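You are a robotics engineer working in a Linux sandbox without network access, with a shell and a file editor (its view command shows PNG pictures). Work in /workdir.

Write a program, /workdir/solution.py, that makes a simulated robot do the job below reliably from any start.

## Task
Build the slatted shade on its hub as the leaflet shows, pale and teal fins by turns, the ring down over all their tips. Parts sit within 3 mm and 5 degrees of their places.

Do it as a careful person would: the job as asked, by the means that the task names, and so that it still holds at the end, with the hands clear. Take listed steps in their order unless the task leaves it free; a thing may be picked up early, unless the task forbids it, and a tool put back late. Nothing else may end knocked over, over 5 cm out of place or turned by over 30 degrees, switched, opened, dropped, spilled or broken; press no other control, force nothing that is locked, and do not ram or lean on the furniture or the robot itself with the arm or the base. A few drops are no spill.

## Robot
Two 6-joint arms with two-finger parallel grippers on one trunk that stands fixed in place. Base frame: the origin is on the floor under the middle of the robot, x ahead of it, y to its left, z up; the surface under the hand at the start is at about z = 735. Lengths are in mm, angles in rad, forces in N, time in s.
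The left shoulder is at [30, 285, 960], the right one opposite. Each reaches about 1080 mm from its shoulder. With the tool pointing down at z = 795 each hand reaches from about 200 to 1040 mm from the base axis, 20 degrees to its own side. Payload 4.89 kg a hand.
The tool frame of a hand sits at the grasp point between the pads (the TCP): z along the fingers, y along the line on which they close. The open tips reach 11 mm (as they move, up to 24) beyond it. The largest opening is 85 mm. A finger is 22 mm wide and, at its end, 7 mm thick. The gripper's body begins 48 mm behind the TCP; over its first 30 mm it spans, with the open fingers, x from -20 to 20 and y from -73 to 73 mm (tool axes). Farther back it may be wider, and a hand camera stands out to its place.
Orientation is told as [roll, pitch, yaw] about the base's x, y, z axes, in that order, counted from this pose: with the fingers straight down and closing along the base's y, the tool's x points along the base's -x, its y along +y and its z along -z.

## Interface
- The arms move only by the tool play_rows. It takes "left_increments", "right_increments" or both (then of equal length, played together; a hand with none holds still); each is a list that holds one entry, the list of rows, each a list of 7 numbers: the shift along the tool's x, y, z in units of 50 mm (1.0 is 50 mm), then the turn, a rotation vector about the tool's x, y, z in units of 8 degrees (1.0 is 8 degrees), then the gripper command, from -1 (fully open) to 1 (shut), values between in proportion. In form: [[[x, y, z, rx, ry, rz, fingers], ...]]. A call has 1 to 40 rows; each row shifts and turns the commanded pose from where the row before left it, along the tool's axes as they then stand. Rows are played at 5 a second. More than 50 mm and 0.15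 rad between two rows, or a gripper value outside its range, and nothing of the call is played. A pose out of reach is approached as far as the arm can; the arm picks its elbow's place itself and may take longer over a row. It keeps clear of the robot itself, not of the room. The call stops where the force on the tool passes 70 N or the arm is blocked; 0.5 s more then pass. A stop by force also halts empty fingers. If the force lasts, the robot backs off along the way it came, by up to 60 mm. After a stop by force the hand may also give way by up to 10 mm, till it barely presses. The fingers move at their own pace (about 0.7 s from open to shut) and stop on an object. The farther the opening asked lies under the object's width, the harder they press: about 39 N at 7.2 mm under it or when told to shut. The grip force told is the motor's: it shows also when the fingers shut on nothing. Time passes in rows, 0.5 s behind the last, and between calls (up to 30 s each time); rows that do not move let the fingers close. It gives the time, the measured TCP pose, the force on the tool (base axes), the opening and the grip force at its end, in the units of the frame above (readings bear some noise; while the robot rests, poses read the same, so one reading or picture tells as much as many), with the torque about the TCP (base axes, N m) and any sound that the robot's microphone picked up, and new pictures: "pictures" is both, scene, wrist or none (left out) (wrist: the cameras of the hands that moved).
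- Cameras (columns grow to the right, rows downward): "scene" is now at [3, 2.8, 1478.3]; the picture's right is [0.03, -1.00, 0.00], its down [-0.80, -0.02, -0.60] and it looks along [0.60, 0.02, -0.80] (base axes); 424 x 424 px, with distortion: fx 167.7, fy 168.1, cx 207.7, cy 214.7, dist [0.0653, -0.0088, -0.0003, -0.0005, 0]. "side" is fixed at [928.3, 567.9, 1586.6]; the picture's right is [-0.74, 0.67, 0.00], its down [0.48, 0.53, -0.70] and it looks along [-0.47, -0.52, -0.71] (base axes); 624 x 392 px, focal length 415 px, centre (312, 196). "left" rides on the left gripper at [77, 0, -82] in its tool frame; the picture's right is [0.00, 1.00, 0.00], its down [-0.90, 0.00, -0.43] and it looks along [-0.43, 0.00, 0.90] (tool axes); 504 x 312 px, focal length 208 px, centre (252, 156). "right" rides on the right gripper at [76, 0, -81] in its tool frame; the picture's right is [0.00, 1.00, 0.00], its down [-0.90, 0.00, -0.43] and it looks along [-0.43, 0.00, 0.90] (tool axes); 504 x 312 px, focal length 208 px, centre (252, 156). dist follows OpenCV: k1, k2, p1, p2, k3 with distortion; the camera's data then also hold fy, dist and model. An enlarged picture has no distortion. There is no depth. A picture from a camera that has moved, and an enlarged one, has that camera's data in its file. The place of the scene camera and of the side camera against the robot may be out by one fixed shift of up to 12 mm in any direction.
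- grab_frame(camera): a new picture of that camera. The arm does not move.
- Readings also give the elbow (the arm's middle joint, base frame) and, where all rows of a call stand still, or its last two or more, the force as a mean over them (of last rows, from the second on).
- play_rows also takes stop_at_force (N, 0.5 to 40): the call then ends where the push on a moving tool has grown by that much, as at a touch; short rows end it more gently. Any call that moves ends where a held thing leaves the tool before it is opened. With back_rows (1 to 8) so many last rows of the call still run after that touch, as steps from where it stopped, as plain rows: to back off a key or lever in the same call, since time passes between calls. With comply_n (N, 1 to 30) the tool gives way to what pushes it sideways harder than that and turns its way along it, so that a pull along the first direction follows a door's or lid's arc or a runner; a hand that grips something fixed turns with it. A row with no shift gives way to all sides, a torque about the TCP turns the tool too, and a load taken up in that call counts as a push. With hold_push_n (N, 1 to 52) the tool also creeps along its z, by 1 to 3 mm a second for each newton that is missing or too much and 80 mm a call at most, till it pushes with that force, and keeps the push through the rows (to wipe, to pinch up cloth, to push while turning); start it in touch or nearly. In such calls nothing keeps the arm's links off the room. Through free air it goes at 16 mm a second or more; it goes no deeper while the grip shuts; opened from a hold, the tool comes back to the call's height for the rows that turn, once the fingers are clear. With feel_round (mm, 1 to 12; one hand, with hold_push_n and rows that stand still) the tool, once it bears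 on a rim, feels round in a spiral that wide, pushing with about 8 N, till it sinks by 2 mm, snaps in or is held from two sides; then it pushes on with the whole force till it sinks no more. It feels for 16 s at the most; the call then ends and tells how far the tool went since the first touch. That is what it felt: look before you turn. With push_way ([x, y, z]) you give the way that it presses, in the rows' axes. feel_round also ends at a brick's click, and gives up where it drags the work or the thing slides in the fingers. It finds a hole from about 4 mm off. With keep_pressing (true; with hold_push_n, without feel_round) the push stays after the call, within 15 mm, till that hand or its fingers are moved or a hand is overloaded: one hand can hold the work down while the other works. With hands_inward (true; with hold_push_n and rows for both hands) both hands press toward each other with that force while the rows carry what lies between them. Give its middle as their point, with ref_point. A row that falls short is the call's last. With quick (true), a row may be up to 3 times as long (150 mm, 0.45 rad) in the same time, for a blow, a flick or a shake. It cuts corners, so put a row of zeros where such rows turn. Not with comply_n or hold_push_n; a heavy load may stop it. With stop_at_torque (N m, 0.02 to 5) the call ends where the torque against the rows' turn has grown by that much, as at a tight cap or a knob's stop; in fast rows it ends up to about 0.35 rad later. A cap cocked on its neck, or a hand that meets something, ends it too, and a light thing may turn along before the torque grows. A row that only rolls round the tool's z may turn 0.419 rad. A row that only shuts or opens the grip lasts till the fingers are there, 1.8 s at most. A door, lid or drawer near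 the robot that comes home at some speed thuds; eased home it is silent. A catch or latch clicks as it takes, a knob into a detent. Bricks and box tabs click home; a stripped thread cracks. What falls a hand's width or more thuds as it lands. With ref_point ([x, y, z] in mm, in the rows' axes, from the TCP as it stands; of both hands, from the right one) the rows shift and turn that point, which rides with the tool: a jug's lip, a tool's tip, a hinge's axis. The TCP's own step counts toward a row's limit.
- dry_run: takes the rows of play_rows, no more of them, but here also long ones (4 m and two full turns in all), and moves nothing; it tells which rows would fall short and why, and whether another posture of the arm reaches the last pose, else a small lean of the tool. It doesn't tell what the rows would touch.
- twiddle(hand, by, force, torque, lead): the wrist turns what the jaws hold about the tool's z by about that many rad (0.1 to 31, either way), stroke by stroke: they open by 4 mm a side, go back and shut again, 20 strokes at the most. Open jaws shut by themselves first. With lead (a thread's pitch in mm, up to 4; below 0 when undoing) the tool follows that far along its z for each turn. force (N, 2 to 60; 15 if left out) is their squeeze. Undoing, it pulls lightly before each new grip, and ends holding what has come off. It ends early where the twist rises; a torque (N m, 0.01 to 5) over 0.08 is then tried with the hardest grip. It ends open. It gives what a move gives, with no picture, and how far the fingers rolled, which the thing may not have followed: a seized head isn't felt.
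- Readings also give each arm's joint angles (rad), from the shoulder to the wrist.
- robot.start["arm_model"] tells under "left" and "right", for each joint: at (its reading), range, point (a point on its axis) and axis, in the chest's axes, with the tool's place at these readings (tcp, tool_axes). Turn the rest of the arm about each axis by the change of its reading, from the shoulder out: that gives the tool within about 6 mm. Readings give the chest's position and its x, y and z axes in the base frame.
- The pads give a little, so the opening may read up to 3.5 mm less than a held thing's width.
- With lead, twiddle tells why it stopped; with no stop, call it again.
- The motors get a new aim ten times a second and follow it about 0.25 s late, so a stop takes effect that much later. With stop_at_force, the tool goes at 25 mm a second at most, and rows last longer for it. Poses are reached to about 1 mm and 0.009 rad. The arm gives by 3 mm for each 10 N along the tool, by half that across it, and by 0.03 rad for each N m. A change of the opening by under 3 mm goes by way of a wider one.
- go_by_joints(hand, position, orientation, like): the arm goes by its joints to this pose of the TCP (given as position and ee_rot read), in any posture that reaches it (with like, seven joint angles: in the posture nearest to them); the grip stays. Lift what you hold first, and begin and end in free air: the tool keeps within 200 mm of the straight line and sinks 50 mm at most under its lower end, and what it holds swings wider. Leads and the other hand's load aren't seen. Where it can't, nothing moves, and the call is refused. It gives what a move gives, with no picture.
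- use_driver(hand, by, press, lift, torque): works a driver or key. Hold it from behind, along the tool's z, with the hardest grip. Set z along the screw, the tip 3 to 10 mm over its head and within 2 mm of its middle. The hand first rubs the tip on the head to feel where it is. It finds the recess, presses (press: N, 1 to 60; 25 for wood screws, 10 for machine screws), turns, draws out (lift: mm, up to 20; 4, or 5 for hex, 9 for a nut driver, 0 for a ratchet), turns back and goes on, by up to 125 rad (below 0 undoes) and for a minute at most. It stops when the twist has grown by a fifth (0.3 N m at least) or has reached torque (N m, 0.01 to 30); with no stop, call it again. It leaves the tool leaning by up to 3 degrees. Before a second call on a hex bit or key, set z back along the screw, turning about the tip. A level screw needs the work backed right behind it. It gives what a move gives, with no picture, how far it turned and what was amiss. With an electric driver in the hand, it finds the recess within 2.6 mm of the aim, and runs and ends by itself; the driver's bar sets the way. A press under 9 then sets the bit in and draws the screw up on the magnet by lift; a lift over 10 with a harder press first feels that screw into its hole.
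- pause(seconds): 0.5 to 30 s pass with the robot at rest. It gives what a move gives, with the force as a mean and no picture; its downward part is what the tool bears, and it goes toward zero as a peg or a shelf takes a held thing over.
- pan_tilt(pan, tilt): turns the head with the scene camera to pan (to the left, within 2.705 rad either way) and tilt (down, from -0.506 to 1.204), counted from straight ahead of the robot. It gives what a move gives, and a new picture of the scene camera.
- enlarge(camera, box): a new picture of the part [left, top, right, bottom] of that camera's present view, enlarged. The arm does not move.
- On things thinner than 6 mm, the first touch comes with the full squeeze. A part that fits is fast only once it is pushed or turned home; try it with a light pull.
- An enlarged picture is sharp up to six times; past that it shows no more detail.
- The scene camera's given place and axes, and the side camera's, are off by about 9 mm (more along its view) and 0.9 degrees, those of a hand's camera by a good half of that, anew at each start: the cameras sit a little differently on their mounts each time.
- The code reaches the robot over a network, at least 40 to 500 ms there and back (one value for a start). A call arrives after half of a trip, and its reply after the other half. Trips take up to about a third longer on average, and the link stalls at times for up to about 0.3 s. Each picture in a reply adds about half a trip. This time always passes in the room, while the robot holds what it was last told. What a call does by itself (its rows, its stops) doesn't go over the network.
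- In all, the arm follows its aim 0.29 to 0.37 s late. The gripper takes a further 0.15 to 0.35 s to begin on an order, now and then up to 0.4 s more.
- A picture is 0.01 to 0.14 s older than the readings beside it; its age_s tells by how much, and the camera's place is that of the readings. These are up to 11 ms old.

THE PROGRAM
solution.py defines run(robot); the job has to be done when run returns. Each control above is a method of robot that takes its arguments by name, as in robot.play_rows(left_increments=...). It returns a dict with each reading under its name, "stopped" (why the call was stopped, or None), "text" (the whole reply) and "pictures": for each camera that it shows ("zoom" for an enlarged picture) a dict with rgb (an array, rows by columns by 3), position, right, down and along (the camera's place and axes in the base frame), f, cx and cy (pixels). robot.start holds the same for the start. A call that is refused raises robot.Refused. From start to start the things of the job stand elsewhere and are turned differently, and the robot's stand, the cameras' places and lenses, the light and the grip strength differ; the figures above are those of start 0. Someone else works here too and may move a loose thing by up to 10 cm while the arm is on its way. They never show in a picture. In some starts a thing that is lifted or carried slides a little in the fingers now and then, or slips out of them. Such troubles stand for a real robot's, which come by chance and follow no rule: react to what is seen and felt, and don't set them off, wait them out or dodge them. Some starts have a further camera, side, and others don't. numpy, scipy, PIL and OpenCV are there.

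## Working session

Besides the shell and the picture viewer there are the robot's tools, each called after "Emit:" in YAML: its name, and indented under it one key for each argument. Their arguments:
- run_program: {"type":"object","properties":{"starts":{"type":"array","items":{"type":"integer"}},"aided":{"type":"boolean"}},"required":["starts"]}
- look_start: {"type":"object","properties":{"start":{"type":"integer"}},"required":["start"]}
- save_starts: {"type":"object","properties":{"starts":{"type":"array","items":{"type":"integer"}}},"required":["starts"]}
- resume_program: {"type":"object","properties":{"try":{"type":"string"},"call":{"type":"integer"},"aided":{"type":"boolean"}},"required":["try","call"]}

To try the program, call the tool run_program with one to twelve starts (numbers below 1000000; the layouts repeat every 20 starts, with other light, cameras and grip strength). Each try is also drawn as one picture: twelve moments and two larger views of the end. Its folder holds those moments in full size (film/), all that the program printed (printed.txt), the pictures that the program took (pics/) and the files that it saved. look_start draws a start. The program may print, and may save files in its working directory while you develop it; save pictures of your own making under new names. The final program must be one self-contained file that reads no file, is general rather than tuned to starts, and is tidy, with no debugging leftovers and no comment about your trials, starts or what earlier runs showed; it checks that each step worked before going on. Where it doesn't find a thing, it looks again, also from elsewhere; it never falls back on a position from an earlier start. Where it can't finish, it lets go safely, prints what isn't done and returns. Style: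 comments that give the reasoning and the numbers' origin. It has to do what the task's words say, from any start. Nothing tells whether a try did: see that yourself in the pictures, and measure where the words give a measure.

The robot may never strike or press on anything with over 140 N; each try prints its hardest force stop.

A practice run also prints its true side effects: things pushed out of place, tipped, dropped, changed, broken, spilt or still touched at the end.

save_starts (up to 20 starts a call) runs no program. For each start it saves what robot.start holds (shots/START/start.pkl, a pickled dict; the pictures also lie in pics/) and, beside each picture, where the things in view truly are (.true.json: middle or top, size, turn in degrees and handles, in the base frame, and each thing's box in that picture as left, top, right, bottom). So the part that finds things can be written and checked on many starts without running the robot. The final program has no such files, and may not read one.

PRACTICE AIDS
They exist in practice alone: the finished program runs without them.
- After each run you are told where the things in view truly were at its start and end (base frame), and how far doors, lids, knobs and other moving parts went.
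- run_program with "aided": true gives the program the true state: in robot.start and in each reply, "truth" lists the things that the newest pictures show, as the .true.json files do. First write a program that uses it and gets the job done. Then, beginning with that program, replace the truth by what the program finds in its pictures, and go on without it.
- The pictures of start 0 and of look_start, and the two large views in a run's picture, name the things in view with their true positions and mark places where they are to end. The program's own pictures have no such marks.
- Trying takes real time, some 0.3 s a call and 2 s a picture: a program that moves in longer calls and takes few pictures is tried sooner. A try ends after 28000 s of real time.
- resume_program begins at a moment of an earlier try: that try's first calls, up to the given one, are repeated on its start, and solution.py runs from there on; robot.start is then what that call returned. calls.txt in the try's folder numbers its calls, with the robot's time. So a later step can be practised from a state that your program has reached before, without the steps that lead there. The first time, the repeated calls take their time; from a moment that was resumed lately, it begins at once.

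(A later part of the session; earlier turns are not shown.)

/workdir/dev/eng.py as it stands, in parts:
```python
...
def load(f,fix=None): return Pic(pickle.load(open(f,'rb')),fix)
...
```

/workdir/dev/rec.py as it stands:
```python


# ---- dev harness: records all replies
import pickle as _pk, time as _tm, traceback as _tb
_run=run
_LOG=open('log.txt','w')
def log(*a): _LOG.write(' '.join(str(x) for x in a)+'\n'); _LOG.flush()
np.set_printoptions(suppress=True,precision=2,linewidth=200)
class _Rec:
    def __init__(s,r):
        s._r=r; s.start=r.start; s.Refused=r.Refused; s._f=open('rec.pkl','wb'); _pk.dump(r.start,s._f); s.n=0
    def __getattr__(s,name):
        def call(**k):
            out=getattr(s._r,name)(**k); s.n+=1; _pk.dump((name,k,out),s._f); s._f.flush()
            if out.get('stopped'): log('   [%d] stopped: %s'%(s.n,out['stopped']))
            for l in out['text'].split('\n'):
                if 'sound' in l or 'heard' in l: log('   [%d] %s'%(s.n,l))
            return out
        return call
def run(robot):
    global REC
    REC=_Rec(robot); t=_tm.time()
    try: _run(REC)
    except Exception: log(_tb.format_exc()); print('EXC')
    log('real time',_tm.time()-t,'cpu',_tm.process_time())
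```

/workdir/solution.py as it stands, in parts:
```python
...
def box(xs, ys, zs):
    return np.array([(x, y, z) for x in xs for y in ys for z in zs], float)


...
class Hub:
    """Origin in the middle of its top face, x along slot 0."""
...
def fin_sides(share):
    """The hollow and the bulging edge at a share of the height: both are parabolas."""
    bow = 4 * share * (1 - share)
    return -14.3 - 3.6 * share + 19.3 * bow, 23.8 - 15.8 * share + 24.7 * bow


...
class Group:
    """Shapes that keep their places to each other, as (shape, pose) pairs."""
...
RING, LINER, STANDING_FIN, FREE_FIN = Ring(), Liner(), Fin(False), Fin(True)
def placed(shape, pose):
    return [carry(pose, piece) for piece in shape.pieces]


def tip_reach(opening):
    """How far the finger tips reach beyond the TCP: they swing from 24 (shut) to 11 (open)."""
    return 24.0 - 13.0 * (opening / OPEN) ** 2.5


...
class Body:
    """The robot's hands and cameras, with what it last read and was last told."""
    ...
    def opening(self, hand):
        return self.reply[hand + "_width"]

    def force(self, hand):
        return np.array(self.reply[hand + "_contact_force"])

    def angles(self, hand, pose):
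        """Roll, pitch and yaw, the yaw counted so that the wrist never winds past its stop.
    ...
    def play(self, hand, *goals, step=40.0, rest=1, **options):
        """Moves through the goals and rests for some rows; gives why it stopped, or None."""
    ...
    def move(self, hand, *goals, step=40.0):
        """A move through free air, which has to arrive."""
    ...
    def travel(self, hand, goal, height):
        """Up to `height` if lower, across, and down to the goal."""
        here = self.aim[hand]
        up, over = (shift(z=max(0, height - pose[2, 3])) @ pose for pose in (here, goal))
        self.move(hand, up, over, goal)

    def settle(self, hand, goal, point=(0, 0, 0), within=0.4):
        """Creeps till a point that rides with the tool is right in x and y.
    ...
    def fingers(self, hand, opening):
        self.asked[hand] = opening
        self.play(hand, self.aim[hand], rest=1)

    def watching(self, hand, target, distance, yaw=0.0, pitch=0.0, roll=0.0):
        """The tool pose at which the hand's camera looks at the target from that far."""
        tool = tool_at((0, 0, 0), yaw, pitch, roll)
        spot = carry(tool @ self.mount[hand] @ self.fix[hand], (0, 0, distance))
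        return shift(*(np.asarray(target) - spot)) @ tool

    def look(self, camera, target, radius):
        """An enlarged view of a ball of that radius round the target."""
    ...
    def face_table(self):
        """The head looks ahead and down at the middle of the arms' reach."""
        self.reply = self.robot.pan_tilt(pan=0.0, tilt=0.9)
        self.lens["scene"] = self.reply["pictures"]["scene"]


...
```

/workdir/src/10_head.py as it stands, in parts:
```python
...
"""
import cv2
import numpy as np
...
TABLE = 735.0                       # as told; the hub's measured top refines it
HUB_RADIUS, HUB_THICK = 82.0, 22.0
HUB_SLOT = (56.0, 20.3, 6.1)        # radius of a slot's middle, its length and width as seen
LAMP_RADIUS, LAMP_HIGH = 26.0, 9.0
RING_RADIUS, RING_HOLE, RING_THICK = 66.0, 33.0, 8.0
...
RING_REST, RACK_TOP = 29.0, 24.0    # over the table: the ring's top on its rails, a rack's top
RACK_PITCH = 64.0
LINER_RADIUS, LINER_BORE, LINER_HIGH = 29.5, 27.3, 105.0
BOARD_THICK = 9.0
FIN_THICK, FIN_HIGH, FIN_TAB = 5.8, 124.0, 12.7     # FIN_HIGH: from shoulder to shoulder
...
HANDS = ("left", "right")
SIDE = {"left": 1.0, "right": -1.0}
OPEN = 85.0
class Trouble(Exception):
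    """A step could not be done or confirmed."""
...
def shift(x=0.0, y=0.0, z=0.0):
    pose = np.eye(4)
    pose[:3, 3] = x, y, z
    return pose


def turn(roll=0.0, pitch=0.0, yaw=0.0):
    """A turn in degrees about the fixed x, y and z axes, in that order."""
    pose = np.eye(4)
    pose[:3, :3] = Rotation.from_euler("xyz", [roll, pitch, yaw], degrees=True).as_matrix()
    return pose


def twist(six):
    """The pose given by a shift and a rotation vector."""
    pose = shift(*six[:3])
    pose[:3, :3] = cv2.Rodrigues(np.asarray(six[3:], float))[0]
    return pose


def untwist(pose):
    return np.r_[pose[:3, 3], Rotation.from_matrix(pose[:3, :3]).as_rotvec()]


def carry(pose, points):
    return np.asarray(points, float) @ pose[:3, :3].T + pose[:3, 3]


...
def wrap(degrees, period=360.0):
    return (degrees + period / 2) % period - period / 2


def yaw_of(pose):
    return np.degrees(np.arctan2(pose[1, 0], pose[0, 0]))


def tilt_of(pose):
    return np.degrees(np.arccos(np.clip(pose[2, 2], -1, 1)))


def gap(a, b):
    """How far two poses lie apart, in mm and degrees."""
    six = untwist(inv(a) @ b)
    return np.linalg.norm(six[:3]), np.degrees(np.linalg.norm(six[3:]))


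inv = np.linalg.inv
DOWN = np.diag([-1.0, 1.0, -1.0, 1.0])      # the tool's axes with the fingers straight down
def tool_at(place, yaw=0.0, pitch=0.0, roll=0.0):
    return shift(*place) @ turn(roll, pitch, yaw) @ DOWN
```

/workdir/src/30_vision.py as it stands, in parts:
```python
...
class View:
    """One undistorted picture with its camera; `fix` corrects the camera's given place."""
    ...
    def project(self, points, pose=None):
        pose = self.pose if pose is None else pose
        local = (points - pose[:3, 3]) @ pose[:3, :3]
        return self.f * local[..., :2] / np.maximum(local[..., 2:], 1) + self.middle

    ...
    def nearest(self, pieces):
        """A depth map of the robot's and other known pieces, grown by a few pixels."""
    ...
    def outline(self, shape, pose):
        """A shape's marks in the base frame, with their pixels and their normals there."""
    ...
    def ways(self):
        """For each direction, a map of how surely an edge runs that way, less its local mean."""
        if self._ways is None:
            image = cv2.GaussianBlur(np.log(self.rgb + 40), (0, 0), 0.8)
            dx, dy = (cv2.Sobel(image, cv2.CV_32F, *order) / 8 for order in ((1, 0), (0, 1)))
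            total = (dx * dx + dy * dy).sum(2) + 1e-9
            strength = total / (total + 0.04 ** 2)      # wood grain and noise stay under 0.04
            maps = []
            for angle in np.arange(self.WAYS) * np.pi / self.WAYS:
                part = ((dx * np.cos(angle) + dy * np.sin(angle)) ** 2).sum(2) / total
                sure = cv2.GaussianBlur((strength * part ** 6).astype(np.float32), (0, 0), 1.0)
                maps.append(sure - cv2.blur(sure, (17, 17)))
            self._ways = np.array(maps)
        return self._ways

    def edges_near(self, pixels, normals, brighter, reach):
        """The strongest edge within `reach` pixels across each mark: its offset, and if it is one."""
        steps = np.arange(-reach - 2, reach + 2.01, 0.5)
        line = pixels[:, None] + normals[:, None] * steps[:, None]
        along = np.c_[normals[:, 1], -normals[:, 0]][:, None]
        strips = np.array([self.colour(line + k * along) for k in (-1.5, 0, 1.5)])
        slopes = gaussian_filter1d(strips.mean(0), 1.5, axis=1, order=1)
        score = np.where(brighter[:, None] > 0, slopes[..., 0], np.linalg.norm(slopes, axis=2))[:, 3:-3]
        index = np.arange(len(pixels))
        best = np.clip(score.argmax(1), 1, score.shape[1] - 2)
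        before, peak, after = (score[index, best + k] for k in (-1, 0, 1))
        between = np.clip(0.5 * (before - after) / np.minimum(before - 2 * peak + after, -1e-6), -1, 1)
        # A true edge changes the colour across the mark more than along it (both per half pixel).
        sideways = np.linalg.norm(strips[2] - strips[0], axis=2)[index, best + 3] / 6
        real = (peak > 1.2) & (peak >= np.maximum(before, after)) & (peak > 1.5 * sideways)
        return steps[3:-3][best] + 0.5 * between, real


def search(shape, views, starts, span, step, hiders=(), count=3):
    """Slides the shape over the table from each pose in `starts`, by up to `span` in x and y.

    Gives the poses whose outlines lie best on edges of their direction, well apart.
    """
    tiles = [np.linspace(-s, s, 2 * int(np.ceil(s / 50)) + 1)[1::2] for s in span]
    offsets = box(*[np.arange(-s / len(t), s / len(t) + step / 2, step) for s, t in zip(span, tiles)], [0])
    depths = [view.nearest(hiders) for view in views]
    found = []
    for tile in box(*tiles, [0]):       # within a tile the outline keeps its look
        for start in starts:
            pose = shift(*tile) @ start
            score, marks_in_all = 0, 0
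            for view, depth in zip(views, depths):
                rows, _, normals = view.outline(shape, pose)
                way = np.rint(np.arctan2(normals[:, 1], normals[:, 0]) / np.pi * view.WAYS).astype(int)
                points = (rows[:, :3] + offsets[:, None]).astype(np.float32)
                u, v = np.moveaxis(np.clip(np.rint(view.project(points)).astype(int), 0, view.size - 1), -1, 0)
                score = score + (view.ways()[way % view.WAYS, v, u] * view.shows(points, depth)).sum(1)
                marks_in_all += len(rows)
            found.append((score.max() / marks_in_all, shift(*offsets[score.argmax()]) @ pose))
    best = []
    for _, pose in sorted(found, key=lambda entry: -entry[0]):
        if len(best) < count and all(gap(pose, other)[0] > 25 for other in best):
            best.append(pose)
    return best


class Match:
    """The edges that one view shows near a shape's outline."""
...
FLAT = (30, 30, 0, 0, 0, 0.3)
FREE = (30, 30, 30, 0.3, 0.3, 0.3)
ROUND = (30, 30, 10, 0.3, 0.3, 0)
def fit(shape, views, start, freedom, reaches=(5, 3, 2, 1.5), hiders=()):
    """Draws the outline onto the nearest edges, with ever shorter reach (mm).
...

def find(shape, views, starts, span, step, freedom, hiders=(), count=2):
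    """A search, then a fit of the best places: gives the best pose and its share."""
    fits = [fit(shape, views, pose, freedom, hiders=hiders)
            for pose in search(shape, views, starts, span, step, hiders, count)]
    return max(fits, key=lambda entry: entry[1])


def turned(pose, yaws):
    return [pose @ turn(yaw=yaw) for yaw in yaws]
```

View /workdir/pics/a.png

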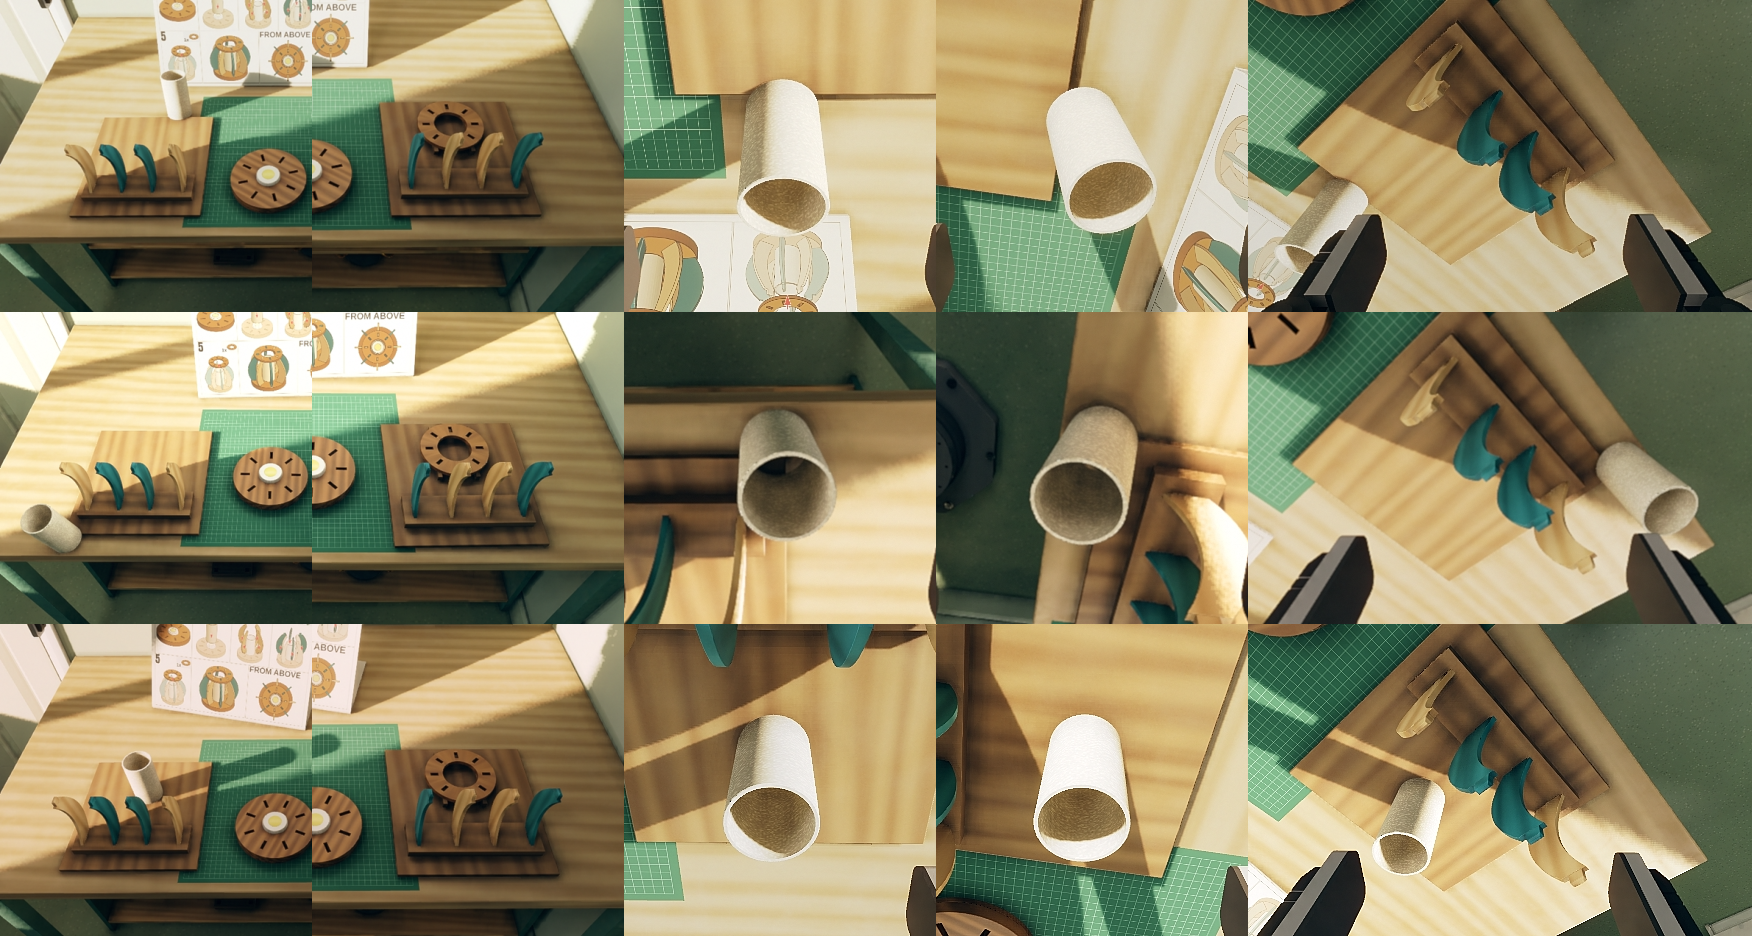

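```bash
cd /workdir/src; python3 - <<'E'
s=open('30_vision.py').read()
s=s.replace('''def search(shape, views, starts, span, step, hiders=(), count=3):
    """Slides the shape over the table from each pose in `starts`, by up to `span` in x and y.
''','''def search(shape, views, starts, span, step, hiders=(), count=3, plane=np.eye(4)):
    """Slides the shape from each pose in `starts`, by up to `span` along the plane's x and y.
''')
s=s.replace('''for s, t in zip(span, tiles)], [0])
''','''for s, t in zip(span, tiles)], [0])
    offsets = offsets @ plane[:3, :3].T
''')
s=s.replace("for tile in box(*tiles, [0]):       #","for tile in box(*tiles, [0]) @ plane[:3, :3].T:     #")
s=s.replace("def find(shape, views, starts, span, step, freedom, hiders=(), count=2):","def find(shape, views, starts, span, step, freedom, hiders=(), count=2, plane=np.eye(4)):")
s=s.replace("step, hiders, count)]","step, hiders, count, plane)]")
open('30_vision.py','w').write(s)
E
cat > 50_job.py <<'E'
# ---------------------------------------------------------------- the job

SURE = 0.55         # share of an outline on edges that confirms a fit; chance gives about 0.25
CARRY = 1060.0      # TCP height at which a held fin's foot clears the standing fins by 40 mm
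UPRIGHT = turn(roll=90)     # a plane whose x and y are the base's x and z

# Where the tool takes each part, in the part's frame.
# A fin: the pads (22 x 38) lie almost wholly on its neck, straight over the foot tab.
FIN_GRIP = shift(4, 0, 110) @ DOWN
LINER_GRIP = shift(0, 0, LINER_HIGH - 8) @ DOWN
# The ring is wider than the hand: one finger goes into its hole, and the tips end 5 mm under it.
RING_BAND = RING_RADIUS - RING_HOLE
RING_GRIP = shift(0, RING_HOLE + RING_BAND / 2, tip_reach(RING_BAND) - RING_THICK - 5) @ DOWN


def other(hand):
    return HANDS[1 - HANDS.index(hand)]


def hand_for(pose):
    return "left" if pose[1, 3] > 0 else "right"


def in_rack(index):
    return shift(y=(index - 1.5) * RACK_PITCH)


def in_hub(slot):
    return turn(yaw=45 * slot) @ shift(x=HUB_SLOT[0])


class Job:
    def __init__(self, robot):
        self.body = Body(robot)
        self.table = TABLE
        self.hub = self.liner = self.ring = None
        self.liner_on = False
        self.racks = {}                             # hand: pose of its rack
        self.stock = {hand: {} for hand in HANDS}   # hand: {place in the rack: colour}
        self.built = {}                             # slot of the hub: colour

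    # ------------------------------------------------------------ what stands where

    def rack_fins(self):
        return [self.racks[hand] @ in_rack(i) for hand in self.racks for i in self.stock[hand]]

    def hiders(self, but_slot=None, but_rack=None):
        """The pieces of the tall things, except those that are being looked for."""
        fins = [self.hub @ in_hub(slot) for slot in self.built if slot != but_slot]
        fins += [self.racks[hand] @ in_rack(i) for hand in self.racks if hand != but_rack
                 for i in self.stock[hand]]
        pieces = [piece for pose in fins for piece in placed(STANDING_FIN, pose)]
        liner = self.hub if self.liner_on else self.liner
        return pieces + ([] if liner is None else placed(LINER, liner))

    def park(self, *hands):
        """High at its own side, a hand is out of the head's sight lines and the other hand's way."""
        for hand in hands:
            goal = tool_at((500, 340 * SIDE[hand], 1180))
            if max(gap(self.body.aim[hand], goal)) > 3:
                self.body.travel(hand, goal, CARRY)

    def view_from(self, hand, target, distance, radius, yaw=0.0, pitch=0.0, roll=0.0):
        goal = self.body.watching(hand, target, distance, yaw, pitch, roll)
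        self.body.travel(hand, goal, 960)
        return self.body.look(hand, target, radius)

    def guesses(self, shape, starts, sides, freedom, hiders):
        """Rough places of a shape anywhere on these sides of the table (0: its middle).

        The head looks first; if those places prove wrong, a hand looks from high up.
        """
        for yaw in (None, 0, 60):
            found = []
            for side in sides:
                self.park(*HANDS)
                middle = np.array([640, 270 * side, self.table])
                hand = "left" if side > 0 else "right"
                if yaw is None:
                    view = self.body.look("scene", middle + (0, 0, 40), 320)
                else:
                    view = self.view_from(hand, middle, 560, 400, yaw * SIDE[hand], 15)
                there = [shift(*middle) @ start for start in starts]
                found += [fit(shape, [view], pose, freedom, hiders=hiders)
                          for pose in search(shape, [view], there, (300, 280), 3, hiders, 4)]
            self.park(*HANDS)
            log('guesses',type(shape).__name__,[(p[:3,3].round(),round(yaw_of(p)),round(s,2)) for p,s in sorted(found, key=lambda entry: -entry[1])[:4]])
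            for pose, _ in sorted(found, key=lambda entry: -entry[1])[:2]:
                yield pose

    # ------------------------------------------------------------ hub and calibration

    def calibrate(self, hand, hub):
        """Finds the hand camera's true place on the gripper, and the hub; None if the views disagree.

        Only the true place makes the hub stand still as the hand turns and leans over it.
        """
        body, shape, matches = self.body, Hub(), []
        body.fix[hand] = np.eye(4)
        values = np.zeros(10)       # the camera's six, then the hub's shift and turn

        def unpack(v):
            return twist(v[:6]), shift(*v[6:9]) @ hub @ turn(yaw=v[9])

        def errors(v):
            fix, pose = unpack(v)
            pixels = np.concatenate([m.errors(pose, m.view.given @ fix) for m in matches]) / 0.5
            expected = (6, 6, 10, 0.01, 0.01, 0.01, 50, 50, 2, 20)      # the errors as told
            return np.r_[np.sign(pixels) * np.sqrt(np.log1p(pixels ** 2)), v / expected]

        for yaw, pitch, roll in ((0, 25, 0), (75, 5, 0), (0, -10, 0), (0, 15, 22), (0, 15, -22), (-75, 5, 0)):
            pose = unpack(values)[1]
            view = self.view_from(hand, pose[:3, 3], 300, 100 if matches else 140, yaw, pitch, roll)
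            hiders = self.hiders()
            starts = turned(pose, [0] if matches else np.arange(-20, 25, 5))
            seen, share = find(shape, [view], starts, (40, 40), 1.5, FREE, hiders)
            log('cal',hand,seen[:3,3],yaw_of(seen),tilt_of(seen),share)
            if share < SURE:
                return None
            matches.append(Match(view, shape, seen, view.nearest(hiders), 1.5))
            if len(matches) == 1:
                hub = shift(*seen[:2, 3], self.table + HUB_THICK) @ turn(yaw=yaw_of(seen))
            values = least_squares(errors, values, x_scale="jac").x
            body.fix[hand] = unpack(values)[0]
        fix, pose = unpack(values)
        worst = max(np.median(np.abs(m.errors(pose, m.view.given @ fix))) * m.mm for m in matches)
        log('calibrated',hand,values[:3],np.degrees(values[3:6]),pose[:3,3],yaw_of(pose),'worst',worst)
        return pose if worst < 0.3 else None        # a hub that was moved between views shows here

    def find_hub(self):
        starts = turned(shift(z=HUB_THICK), np.arange(0, 45, 5))
        for hand in HANDS:
            known = [] if self.hub is None else [self.hub]
            for guess in itertools.chain(known, self.guesses(Hub(), starts, [0], FLAT, [])):
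                hub = self.calibrate(hand, guess)
                if hub is not None:
                    break
            else:
                raise Trouble("the hub was not found")
            self.hub, self.table = hub, hub[2, 3] - HUB_THICK
            self.park(hand)

    def check_hub(self, hand):
        """Measures the hub anew from where the hand hovers; True if it was in sight."""
        shape = Hub([slot for slot in range(8) if slot not in self.built])
        view = self.body.look(hand, self.hub[:3, 3], 100)
        pose, share = fit(shape, [view], self.hub, FLAT, hiders=self.hiders())
        log('hub',hand,pose[:3,3],round(yaw_of(pose),2),round(share,2))
        if share < SURE:
            raise Trouble("hub lost")
        self.hub = pose

    # ------------------------------------------------------------ racks

    def rack_shape(self, hand):
        return Group([(STANDING_FIN, in_rack(i)) for i in self.stock[hand] or range(4)])

    def look_at_rack(self, hand, guess, span):
        """A slanting view from the near outer corner shows each fin's face. Gives pose and view."""
        middle = carry(guess, (10, 0, 60))
        view = self.view_from(hand, middle, 340, 160, yaw_of(guess) + 40 * SIDE[hand], 0)
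        pose, share = find(self.rack_shape(hand), [view], turned(guess, (-4, -2, 0, 2, 4)), span, 1.5, FLAT,
                           self.hiders(but_rack=hand))
        log('rack',hand,pose[:3,3],round(yaw_of(pose),2),round(share,2))
        return (pose, view) if share > SURE else (None, None)

    def find_rack(self, hand):
        starts = turned(shift(z=RACK_TOP), np.arange(-24, 25, 4))
        for guess in self.guesses(self.rack_shape(hand), starts, [SIDE[hand]], FLAT, self.hiders(but_rack=hand)):
            pose, view = self.look_at_rack(hand, guess, (35, 35))
            if pose is not None:
                break
        else:
            raise Trouble(f"the {hand} rack of fins was not found")
        if hand not in self.racks:
            # Under any light, teal has less red than blue and pale wood more.
            neck = [(np.mean(fin_sides(s)), 0, s * FIN_HIGH) for s in np.linspace(0.6, 0.95, 12)]
            for i in range(4):
                red, _, blue = np.median(view.colour(view.project(carry(pose @ in_rack(i), neck))[None])[0], axis=0)
                self.stock[hand][i] = "teal" if red < 0.85 * blue else "pale"
                log('colour',hand,i,red,blue)
        self.racks[hand] = pose

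    # ------------------------------------------------------------ holding and setting down

    def inspect(self, hand, shape, held, freedom):
        """The other hand looks at the held part from the side. Gives the part's pose in the tool."""
        body = self.body
        station = tool_at((self.hub[0, 3] - 60, self.hub[1, 3] + 150 * SIDE[hand], CARRY))
        body.travel(hand, station, CARRY)
        middle = carry(station, (0, 0, 50))
        views = [self.view_from(other(hand), middle, 320, 95, 90 * SIDE[hand], -50), body.look(hand, middle, 70)]
        tool = body.tool(hand)
        starts = [tool @ turn(pitch=pitch) @ held for pitch in np.arange(-12, 13, 3)]
        pose, share = find(shape, views[:1], starts, (12, 12), 1.0, freedom, plane=UPRIGHT, count=1)
        p2, s2 = fit(shape, views, pose, FREE, (2,1.5))
        d=untwist(inv(tool@held)@pose); d2=untwist(inv(tool@held)@p2)
        log('inspect',hand,d[:3],np.degrees(d[3:]),round(share,2),'| both',d2[:3],np.degrees(d2[3:]),round(s2,2),'w',body.opening(hand))
        self.park(other(hand))
        if share < SURE:
            raise Trouble("the held part was not recognised")
        return inv(tool) @ pose

    def lower(self, hand, held, place, lead, point, force):
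        """Lowers the held part from `lead` over its place till it bears; gives how far it is short."""
        body = self.body
        goal = place @ inv(held)
        over = shift(z=lead) @ goal
        body.move(hand, shift(z=25) @ over)
        body.play(hand, over, step=12, stop_at_force=5)
        body.settle(hand, over, carry(held, point))
        log('  over err',carry(body.tool(hand)@held,point)-carry(shift(z=lead)@place,point),gap(body.tool(hand),over))
        body.play(hand, shift(z=-lead - 4) @ body.aim[hand], step=2.5, rest=2, stop_at_force=force)
        e=carry(body.tool(hand)@held,point)-carry(place,point)
        log('  down err',e,gap(body.tool(hand),goal),'F',body.force(hand),body.reply[hand+'_ft_torque'])
        return e[2]

    def release(self, hand, opening):
        self.body.fingers(hand, opening)
        self.body.move(hand, shift(z=50) @ self.body.aim[hand], step=15)

    # ------------------------------------------------------------ liner

    def find_liner(self):
        leans = [np.eye(4)] + [turn(pitch=11, yaw=yaw) for yaw in range(0, 360, 45)]
        starts = [shift(z=BOARD_THICK / 2) @ lean for lean in leans]
        self.liner = None
        for guess in self.guesses(LINER, starts, [1, -1], ROUND, self.hiders()):
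            hand, middle = hand_for(guess), carry(guess, (0, 0, LINER_HIGH / 2))
            views = [self.view_from(hand, middle, 310, 110, yaw * SIDE[hand], 0) for yaw in (-75, 0)]
            pose, share = find(LINER, views, [shift(*guess[:2, 3], self.table) @ s for s in starts], (40, 40), 2,
                               ROUND, self.hiders())
            log('liner',carry(pose,(0,0,52.5)),tilt_of(pose),share)
            if share > SURE:
                self.liner = pose
                return hand
        raise Trouble("the liner was not found")

    def put_liner(self):
        body = self.body
        hand = self.find_liner()
        lean = twist(np.r_[0, 0, 0, np.cross((0, 0, 1), self.liner[:3, 2])])
        fins = np.vstack([piece for pose in self.rack_fins() for piece in placed(STANDING_FIN, pose)])

        def room(grip):
            local = carry(inv(grip), fins)
            near = [np.linalg.norm(np.maximum(np.abs(local - middle) - half, 0), axis=1).min() for middle, half in (
                ((0, 0, -50), (22, 75, 65)), ((70, 0, -95), (40, 35, 35)))]
            return min(*near, 25)
        grips = [shift(*self.liner[:3, 3]) @ lean @ turn(yaw=yaw) @ LINER_GRIP
                 for yaw in sorted(range(-120, 121, 15), key=abs)]
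        grip = max(grips, key=room)
        log('liner grip',body.angles(hand,grip),room(grip))
        body.fingers(hand, OPEN)
        body.travel(hand, grip @ shift(z=-50), 960)
        body.move(hand, grip, step=12)
        body.fingers(hand, 2 * LINER_RADIUS - 8)
        log('gripped',body.opening(hand),body.reply[hand+'_gripper_force'],body.force(hand))
        body.move(hand, shift(z=30) @ body.aim[hand], step=10)
        self.liner = None
        held = self.inspect(hand, LINER, inv(LINER_GRIP), (10, 0, 10, 0, 0.2, 0))
        body.travel(hand, shift(*self.hub[:2, 3], CARRY - 30) @ DOWN, CARRY - 30)
        self.check_hub(hand)
        self.lower(hand, held, shift(*self.hub[:3, 3]), LAMP_HIGH + 4, (0, 0, 0), 6)
        self.release(hand, OPEN)
        self.liner_on = True
        self.park(hand)

    # ------------------------------------------------------------ fins

    def put_fin(self, hand, index, slot):
        body = self.body
        self.racks[hand], _ = self.look_at_rack(hand, self.racks[hand], (6, 6))
        grip = self.racks[hand] @ in_rack(index) @ FIN_GRIP
        body.asked[hand] = 26
        body.travel(hand, shift(z=65) @ grip, 960)
        body.settle(hand, grip)
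        body.play(hand, shift(z=-65) @ body.aim[hand], step=15)
        body.settle(hand, grip)
        body.fingers(hand, 0)
        log('gripped',body.opening(hand),body.reply[hand+'_gripper_force'],body.force(hand))
        body.move(hand, shift(z=25) @ body.aim[hand], step=8)
        colour = self.stock[hand].pop(index)
        held = self.inspect(hand, FREE_FIN, inv(FIN_GRIP), (10, 0, 10, 0, 0.2, 0))
        place = self.hub @ in_hub(slot)
        body.travel(hand, shift(z=170) @ place @ inv(held), CARRY - 20)
        self.check_hub(hand)
        self.lower(hand, held, self.hub @ in_hub(slot), FIN_TAB + 3, (0, 0, -FIN_TAB), 9)
        self.release(hand, 22)
        self.built[slot] = colour
        body.asked[hand] = OPEN

    def put_fins(self, colour, slots):
        for hand in HANDS:
            for index in [i for i, c in self.stock[hand].items() if c == colour]:
                free = [slot for slot in slots if slot not in self.built]
                slot = min(free, key=lambda s: SIDE[hand] * wrap(yaw_of(self.hub) + 45 * s))
                log('== fin',hand,index,colour,slot,wrap(yaw_of(self.hub) + 45 * slot),'call',REC.n)
                self.put_fin(hand, index, slot)
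            self.park(hand)

    # ------------------------------------------------------------ ring

    def put_ring(self):
        log('== ring call',REC.n)
        body = self.body
        starts = turned(shift(z=RING_REST), np.arange(0, 45, 5))
        for guess in self.guesses(RING, starts, [-1, 1], FLAT, self.hiders()):
            hand = hand_for(guess)
            view = self.view_from(hand, guess[:3, 3], 260, 110, 0, 20)
            ring, share = find(RING, [view], turned(guess, np.arange(-20, 25, 5)), (35, 35), 1.5, FLAT)
            log('ring',ring[:3,3],yaw_of(ring),share)
            if share > SURE:
                break
        ring = shift(*ring[:3, 3]) @ turn(yaw=wrap(yaw_of(ring) + 22.5, 45))
        grip = ring @ RING_GRIP
        body.asked[hand] = RING_BAND + 16
        body.travel(hand, shift(z=45) @ grip, 960)
        body.settle(hand, grip)
        body.play(hand, shift(z=-45) @ body.aim[hand], step=6, stop_at_force=6)
        body.fingers(hand, 0)
        log('gripped',body.opening(hand),body.reply[hand+'_gripper_force'],body.force(hand))
        body.move(hand, shift(z=25) @ body.aim[hand], step=8)
        held = inv(RING_GRIP) @ turn(yaw=22.5)
        crown = Group([(STANDING_FIN, in_hub(slot)) for slot in range(8)] + [(Hub([]), np.eye(4))])
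        view = self.view_from(other(hand), carry(self.hub, (0, 0, 70)), 300, 130, 0, 20)
        pose, share = fit(crown, [view], self.hub, FLAT)
        log('crown',pose[:3,3],yaw_of(pose),share)
        self.hub = pose
        self.park(other(hand))
        place = shift(*self.hub[:3, 3]) @ shift(z=FIN_HIGH + RING_THICK) @ turn(yaw=wrap(yaw_of(self.hub), 45))
        body.travel(hand, shift(z=60) @ place @ inv(held), 980)
        tool = body.tool(hand)
        view = body.look(hand, (tool @ held)[:3, 3], 75)
        pose, share = fit(RING, [view], tool @ held, FREE)
        d=untwist(inv(tool@held)@pose); log('ring in hand',d[:3],np.degrees(d[3:]),share)
        held = inv(tool) @ pose
        self.lower(hand, held, place, FIN_TAB + 3, (0, 0, 0), 12)
        body.look(hand, place[:3, 3], 75)
        self.release(hand, RING_BAND + 14)
        body.asked[hand] = OPEN
        for yaw in (0, 70):
            view = self.view_from(hand, place[:3, 3], 220, 80, yaw, 0)
            pose, share = fit(RING, [view], place, FREE)
            d=untwist(inv(place)@pose); log('ring on',d[:3],np.degrees(d[3:]),share)
        self.park(hand)

    def build(self):
        self.park(*HANDS)
        self.body.face_table()
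        self.find_hub()
        for hand in HANDS:
            self.find_rack(hand)
        log('== liner call',REC.n)
        self.put_liner()
        self.put_fins("pale", (0, 2, 4, 6))
        self.put_fins("teal", (1, 3, 5, 7))
        self.put_ring()


def run(robot):
    Job(robot).build()
E
sed -i 's/^import cv2$/import itertools\n\nimport cv2/' 10_head.py
cd ..; cat > mk.sh <<'E'
cat src/[0-9]*.py dev/rec.py > solution.py; python3 -m py_compile solution.py
E
sh mk.sh
cat > dev/t1.py <<'E'
import sys,glob,pickle,time
exec(''.join(open(f).read() for f in sorted(glob.glob('/workdir/src/[1-3]*.py'))))
np.set_printoptions(suppress=True,precision=1)
def recs(d):
    f=open(d+'/rec.pkl','rb'); out=[pickle.load(f)]
    while True:
        try: out.append(pickle.load(f))
        except EOFError: return out
for d in sorted(glob.glob('/workdir/runs/007*')):
    R=recs(d); Z=[View(r[2]['pictures']['zoom'],np.eye(4),[]) for r in R[1:] if r[0]=='enlarge']
    print(d,[(t['name'][-4:],t['centre'][:2]) for t in R[0]['truth'] if 'fin' not in t['name']])
    rack=Group([(STANDING_FIN,shift(y=(i-1.5)*64)) for i in range(4)])
    leans=[np.eye(4)] + [turn(pitch=11, yaw=yaw) for yaw in range(0, 360, 45)]
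    for nm,shape,v,starts,side,fr in (('hub',Hub(),Z[0],turned(shift(z=22),np.arange(0,45,5)),0,FLAT),('rackL',rack,Z[1],turned(shift(z=24),np.arange(-24,25,4)),1,FLAT),('rackR',rack,Z[2],turned(shift(z=24),np.arange(-24,25,4)),-1,FLAT),('liner',LINER,Z[1],[shift(z=4)@l for l in leans],1,ROUND),('ring',RING,Z[2],turned(shift(z=29),np.arange(0,45,5)),-1,FLAT)):
        t=time.time()
        c=search(shape,[v],[shift(640,270*side,735)@s for s in starts],(300,280),3,(),4); t1=time.time()-t
        print(' ',nm,round(t1,1),[(p[:2,3].round().tolist(),round(yaw_of(p)),round(s,2)) for p,s in [fit(shape,[v],p,fr) for p in c]],round(time.time()-t-t1,1))
E
python3 dev/t1.py
```

```text
/workdir/runs/007_start1 [(' hub', [580.0, 30.0]), ('iner', [806.0, 256.0]), ('ring', [696.0, -255.0]), ('oard', [636.0, -255.0]), ('oard', [636.0, 305.0])]
  hub 7.8 [([578.0, 35.0], 14, 1.0), ([878.0, 135.0], 1, 0.25), ([835.0, 143.0], 1, 0.15), ([470.0, 4.0], 18, 0.2)] 0.1
  rackL 13.8 [([548.0, 310.0], 1, 0.77), ([547.0, 374.0], 1, 0.62), ([549.0, 246.0], 1, 0.6), ([547.0, 438.0], 1, 0.46)] 0.1
  rackR 14.7 [([552.0, -250.0], 0, 0.65), ([552.0, -314.0], 0, 0.5), ([552.0, -377.0], 0, 0.39), ([551.0, -122.0], 0, 0.38)] 0.1
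  liner 4.0 [([797.0, 265.0], 0, 0.8), ([369.0, 393.0], -135, 0.52), ([579.0, 313.0], -135, 0.42), ([803.0, 266.0], -134, 0.55)] 0.1
  ring 9.5 [([695.0, -249.0], 0, 0.83), ([696.0, -346.0], 0, 0.21), ([768.0, -314.0], 6, 0.16), ([828.0, -60.0], 1, 0.18)] 0.1
/workdir/runs/007_start18 [(' hub', [585.0, 27.0]), ('iner', [422.0, 436.0]), ('ring', [631.0, -250.0]), ('oard', [586.0, 305.0]), ('oard', [571.0, -251.0]), ('flet', [960.0, 13.0])]
  hub 7.3 [([620.0, 28.0], -1, 0.63), ([706.0, 105.0], 40, 0.28), ([540.0, 108.0], 0, 0.18), ([507.0, 29.0], 0, 0.25)] 0.1
  rackL 14.2 [([533.0, 310.0], 1, 0.66), ([532.0, 374.0], 1, 0.61), ([534.0, 245.0], 1, 0.56), ([562.0, 300.0], 0, 0.34)] 0.1
  rackR 15.0 [([516.0, -254.0], 0, 0.65), ([517.0, -318.0], 0, 0.46), ([518.0, -383.0], 0, 0.38), ([513.0, -126.0], 2, 0.37)] 0.1
  liner 3.8 [([462.0, 440.0], 135, 0.75), ([348.0, 374.0], -135, 0.51), ([564.0, 312.0], -135, 0.46), ([544.0, 306.0], -45, 0.39)] 0.1
  ring 9.8 [([666.0, -253.0], 1, 0.77), ([634.0, -248.0], 10, 0.15), ([602.0, -177.0], 35, 0.19), ([888.0, -133.0], -8, 0.13)] 0.1
/workdir/runs/007_start7 [(' hub', [540.0, 18.0]), ('iner', [632.0, 299.0]), ('ring', [646.0, -255.0]), ('oard', [586.0, 305.0]), ('oard', [586.0, -255.0]), ('flet', [987.0, 129.0])]
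  hub 8.4 [([518.0, 18.0], 21, 0.97), ([545.0, -39.0], 0, 0.18), ([631.0, 69.0], 0, 0.19), ([413.0, 59.0], 26, 0.16)] 0.1
  rackL 15.3 [([481.0, 308.0], 1, 0.78), ([480.0, 373.0], 1, 0.65), ([481.0, 244.0], 1, 0.6), ([483.0, 180.0], 1, 0.41)] 0.1
  rackR 15.0 [([487.0, -260.0], -2, 0.48), ([485.0, -324.0], -1, 0.44), ([485.0, -129.0], -1, 0.4), ([484.0, -389.0], -1, 0.42)] 0.2
  liner 4.0 [([603.0, 298.0], 0, 0.7), ([943.0, 164.0], -180, 0.46), ([509.0, 312.0], -135, 0.4), ([938.0, 331.0], -90, 0.39)] 0.1
  ring 10.2 [([627.0, -259.0], 0, 0.82), ([634.0, -357.0], 7, 0.17), ([864.0, -44.0], 19, 0.15), ([693.0, -195.0], -2, 0.17)] 0.1
```

```bash
cd /workdir/src; python3 - <<'E'
s=open('30_vision.py').read()
old=s[s.index("            score, marks_in_all = 0, 0"):s.index("    best = []")]
new='''            scores = [view.edge_scores(shape, pose, offsets, depth) for view, depth in zip(views, depths)]
            score = np.mean(scores, axis=0)
            found.append((score.max(), shift(*offsets[score.argmax()]) @ pose))
'''
s=s.replace(old,new)
s=s.replace('''    def edges_near(self''','''    def edge_scores(self, shape, pose, offsets, depths):
        """For each offset of the pose, how well the outline lies on edges of its own direction."""
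        rows, _, normals = self.outline(shape, pose)
        way = np.rint(np.arctan2(normals[:, 1], normals[:, 0]) / np.pi * self.WAYS).astype(int) % self.WAYS
        points = carry(inv(self.pose), rows[:, :3]).T.astype(np.float32)
        offsets = (offsets @ self.pose[:3, :3]).T.astype(np.float32)
        x, y, z = points[:, None, :] + offsets[:, :, None]
        scale = np.float32(self.f) / np.maximum(z, 1)
        u, v = (np.clip(side * scale + np.float32(middle + 0.5), 0, int(size) - 1).astype(np.int32)
                for side, middle, size in zip((x, y), self.middle, self.size))
        index = v * self.size[0] + u
        return (self.ways().take(index + way * depths.size) * (depths.take(index) > z)).mean(1)

    def edges_near(self''')
s=s.replace('''                maps.append(sure - cv2.blur(sure, (17, 17)))
''','''                maps.append(np.pad((sure - cv2.blur(sure, (17, 17)))[1:-1, 1:-1], 1))
''')
open('30_vision.py','w').write(s)
s=open('50_job.py').read()
s=s.replace('''        for hand in HANDS:
            known =''','''        for hand in HANDS:
            known =''')
s=s.replace('''            self.park(hand)

    def check_hub''','''            self.park(hand)
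        # The head camera's given place is off too; its guesses improve once it agrees on the hub.
        view = self.body.look("scene", self.hub[:3, 3], 160)
        seen, share = find(Hub(), [view], [self.hub], (50, 50), 2, FLAT)
        if share > SURE:
            self.body.fix["scene"] = inv(view.given) @ shift(*(self.hub - seen)[:3, 3]) @ view.pose

    def check_hub''')
s=s.replace("100 if matches else 140","100 if matches else 150").replace("starts, (40, 40), 1.5, FREE, hiders)","starts, (30, 30) if matches else (60, 60), 2, FREE, hiders)")
s=s.replace('''        view = self.view_from(hand, middle, 340, 160, yaw_of(guess) + 40 * SIDE[hand], 0)
        pose, share = find(self.rack_shape(hand), [view], turned(guess, (-4, -2, 0, 2, 4)), span, 1.5, FLAT,
                           self.hiders(but_rack=hand))''','''        view = self.view_from(hand, middle, 340, 110 + span[1], yaw_of(guess) + 40 * SIDE[hand], 0)
        pose, share = find(self.rack_shape(hand), [view], turned(guess, (-4, -2, 0, 2, 4)), span, 1.5, FLAT,
                           self.hiders(but_rack=hand), count=3)''')
s=s.replace("self.look_at_rack(hand, guess, (35, 35))","self.look_at_rack(hand, guess, (25, 25 + RACK_PITCH))   # the guess may be one fin out").replace("110 + span[1]","140 + span[1] / 2")
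s=s.replace("there, (300, 280), 3, hiders, 4)","there, (300, 280), 3.5, hiders, 5)")
open('50_job.py','w').write(s)
E
cd ..; sed -i 's/(300,280),3,/(300,280),3.5,/' dev/t1.py; python3 dev/t1.py | cut -c1-150 | head -6; sh mk.sh
```

```text
/workdir/runs/007_start1 [(' hub', [580.0, 30.0]), ('iner', [806.0, 256.0]), ('ring', [696.0, -255.0]), ('oard', [636.0, -255.0]), ('oard', [636.0, 30
  hub 1.0 [([578.0, 35.0], 14, 1.0), ([878.0, 135.0], 1, 0.25), ([758.0, 166.0], 41, 0.21), ([512.0, 33.0], 24, 0.13)] 0.1
  rackL 2.7 [([548.0, 310.0], 1, 0.77), ([547.0, 374.0], 1, 0.62), ([549.0, 246.0], 1, 0.6), ([549.0, 182.0], 1, 0.43)] 0.1
  rackR 2.8 [([552.0, -250.0], 0, 0.65), ([552.0, -314.0], 0, 0.49), ([552.0, -377.0], 0, 0.39), ([551.0, -122.0], 0, 0.38)] 0.1
  liner 0.6 [([797.0, 265.0], 0, 0.8), ([369.0, 393.0], -135, 0.52), ([578.0, 313.0], -135, 0.44), ([796.0, 264.0], -133, 0.77)] 0.1
  ring 1.9 [([695.0, -249.0], 0, 0.83), ([696.0, -346.0], 0, 0.2), ([768.0, -314.0], 6, 0.16), ([638.0, -267.0], 1, 0.14)] 0.1
```

Emit:
run_program:
  starts: [0]

```text
start 0: the program ran to its end; ended at 644 s after 324 calls; force stops 0; side effects: none; picture: runs/008_start0/film.png
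truly, at the start (base frame, mm): slotted oak hub middle [493.0, 23.0, 750.0], turned -10.0 degrees; pale fin middle [463.0, 401.0, 821.0], turned 0.0 degrees; teal fin middle [463.0, 337.0, 821.0], turned 0.0 degrees; pale fin middle [463.0, 209.0, 821.0], turned 0.0 degrees; teal fin middle [463.0, 273.0, 821.0], turned 0.0 degrees; pale fin middle [457.0, -289.0, 821.0], turned -3.0 degrees; teal fin middle [463.0, -161.0, 821.0], turned -3.0 degrees; pale fin middle [460.0, -225.0, 821.0], turned -3.0 degrees; teal fin middle [454.0, -353.0, 821.0], turned -3.0 degrees; linen liner middle [620.0, 417.0, 796.0], turned 163.0 degrees; slotted oak ring middle [591.0, -263.0, 760.0], turned -93.0 degrees; liner board middle [536.0, 305.0, 747.0], turned -90.0 degrees; ring board middle [531.0, -261.0, 747.0], turned -93.0 degrees; slatted shade leaflet middle [884.0, 11.0, 868.0], turned -85.0 degrees
truly, at the end (base frame, mm): slotted oak hub middle [493.0, 23.0, 750.0], turned -10.0 degrees; pale fin middle [532.0, -33.0, 819.0], turned -55.0 degrees; teal fin middle [559.0, 11.0, 819.0], turned -11.0 degrees; pale fin middle [438.0, -16.0, 819.0], turned -145.0 degrees; teal fin middle [481.0, -43.0, 819.0], turned -100.0 degrees; pale fin middle [455.0, 78.0, 819.0], turned 125.0 degrees; teal fin middle [564.0, 182.0, 754.0], turned -172.0 degrees; pale fin middle [582.0, 164.0, 746.0], turned -90.0 degrees; teal fin middle [427.0, 35.0, 819.0], turned 170.0 degrees; linen liner middle [493.0, 22.0, 809.0], turned 163.0 degrees; slotted oak ring middle [493.0, 23.0, 886.0], turned -146.0 degrees; liner board middle [536.0, 305.0, 747.0], turned -90.0 degrees; ring board middle [531.0, -261.0, 747.0], turned -93.0 degrees
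```

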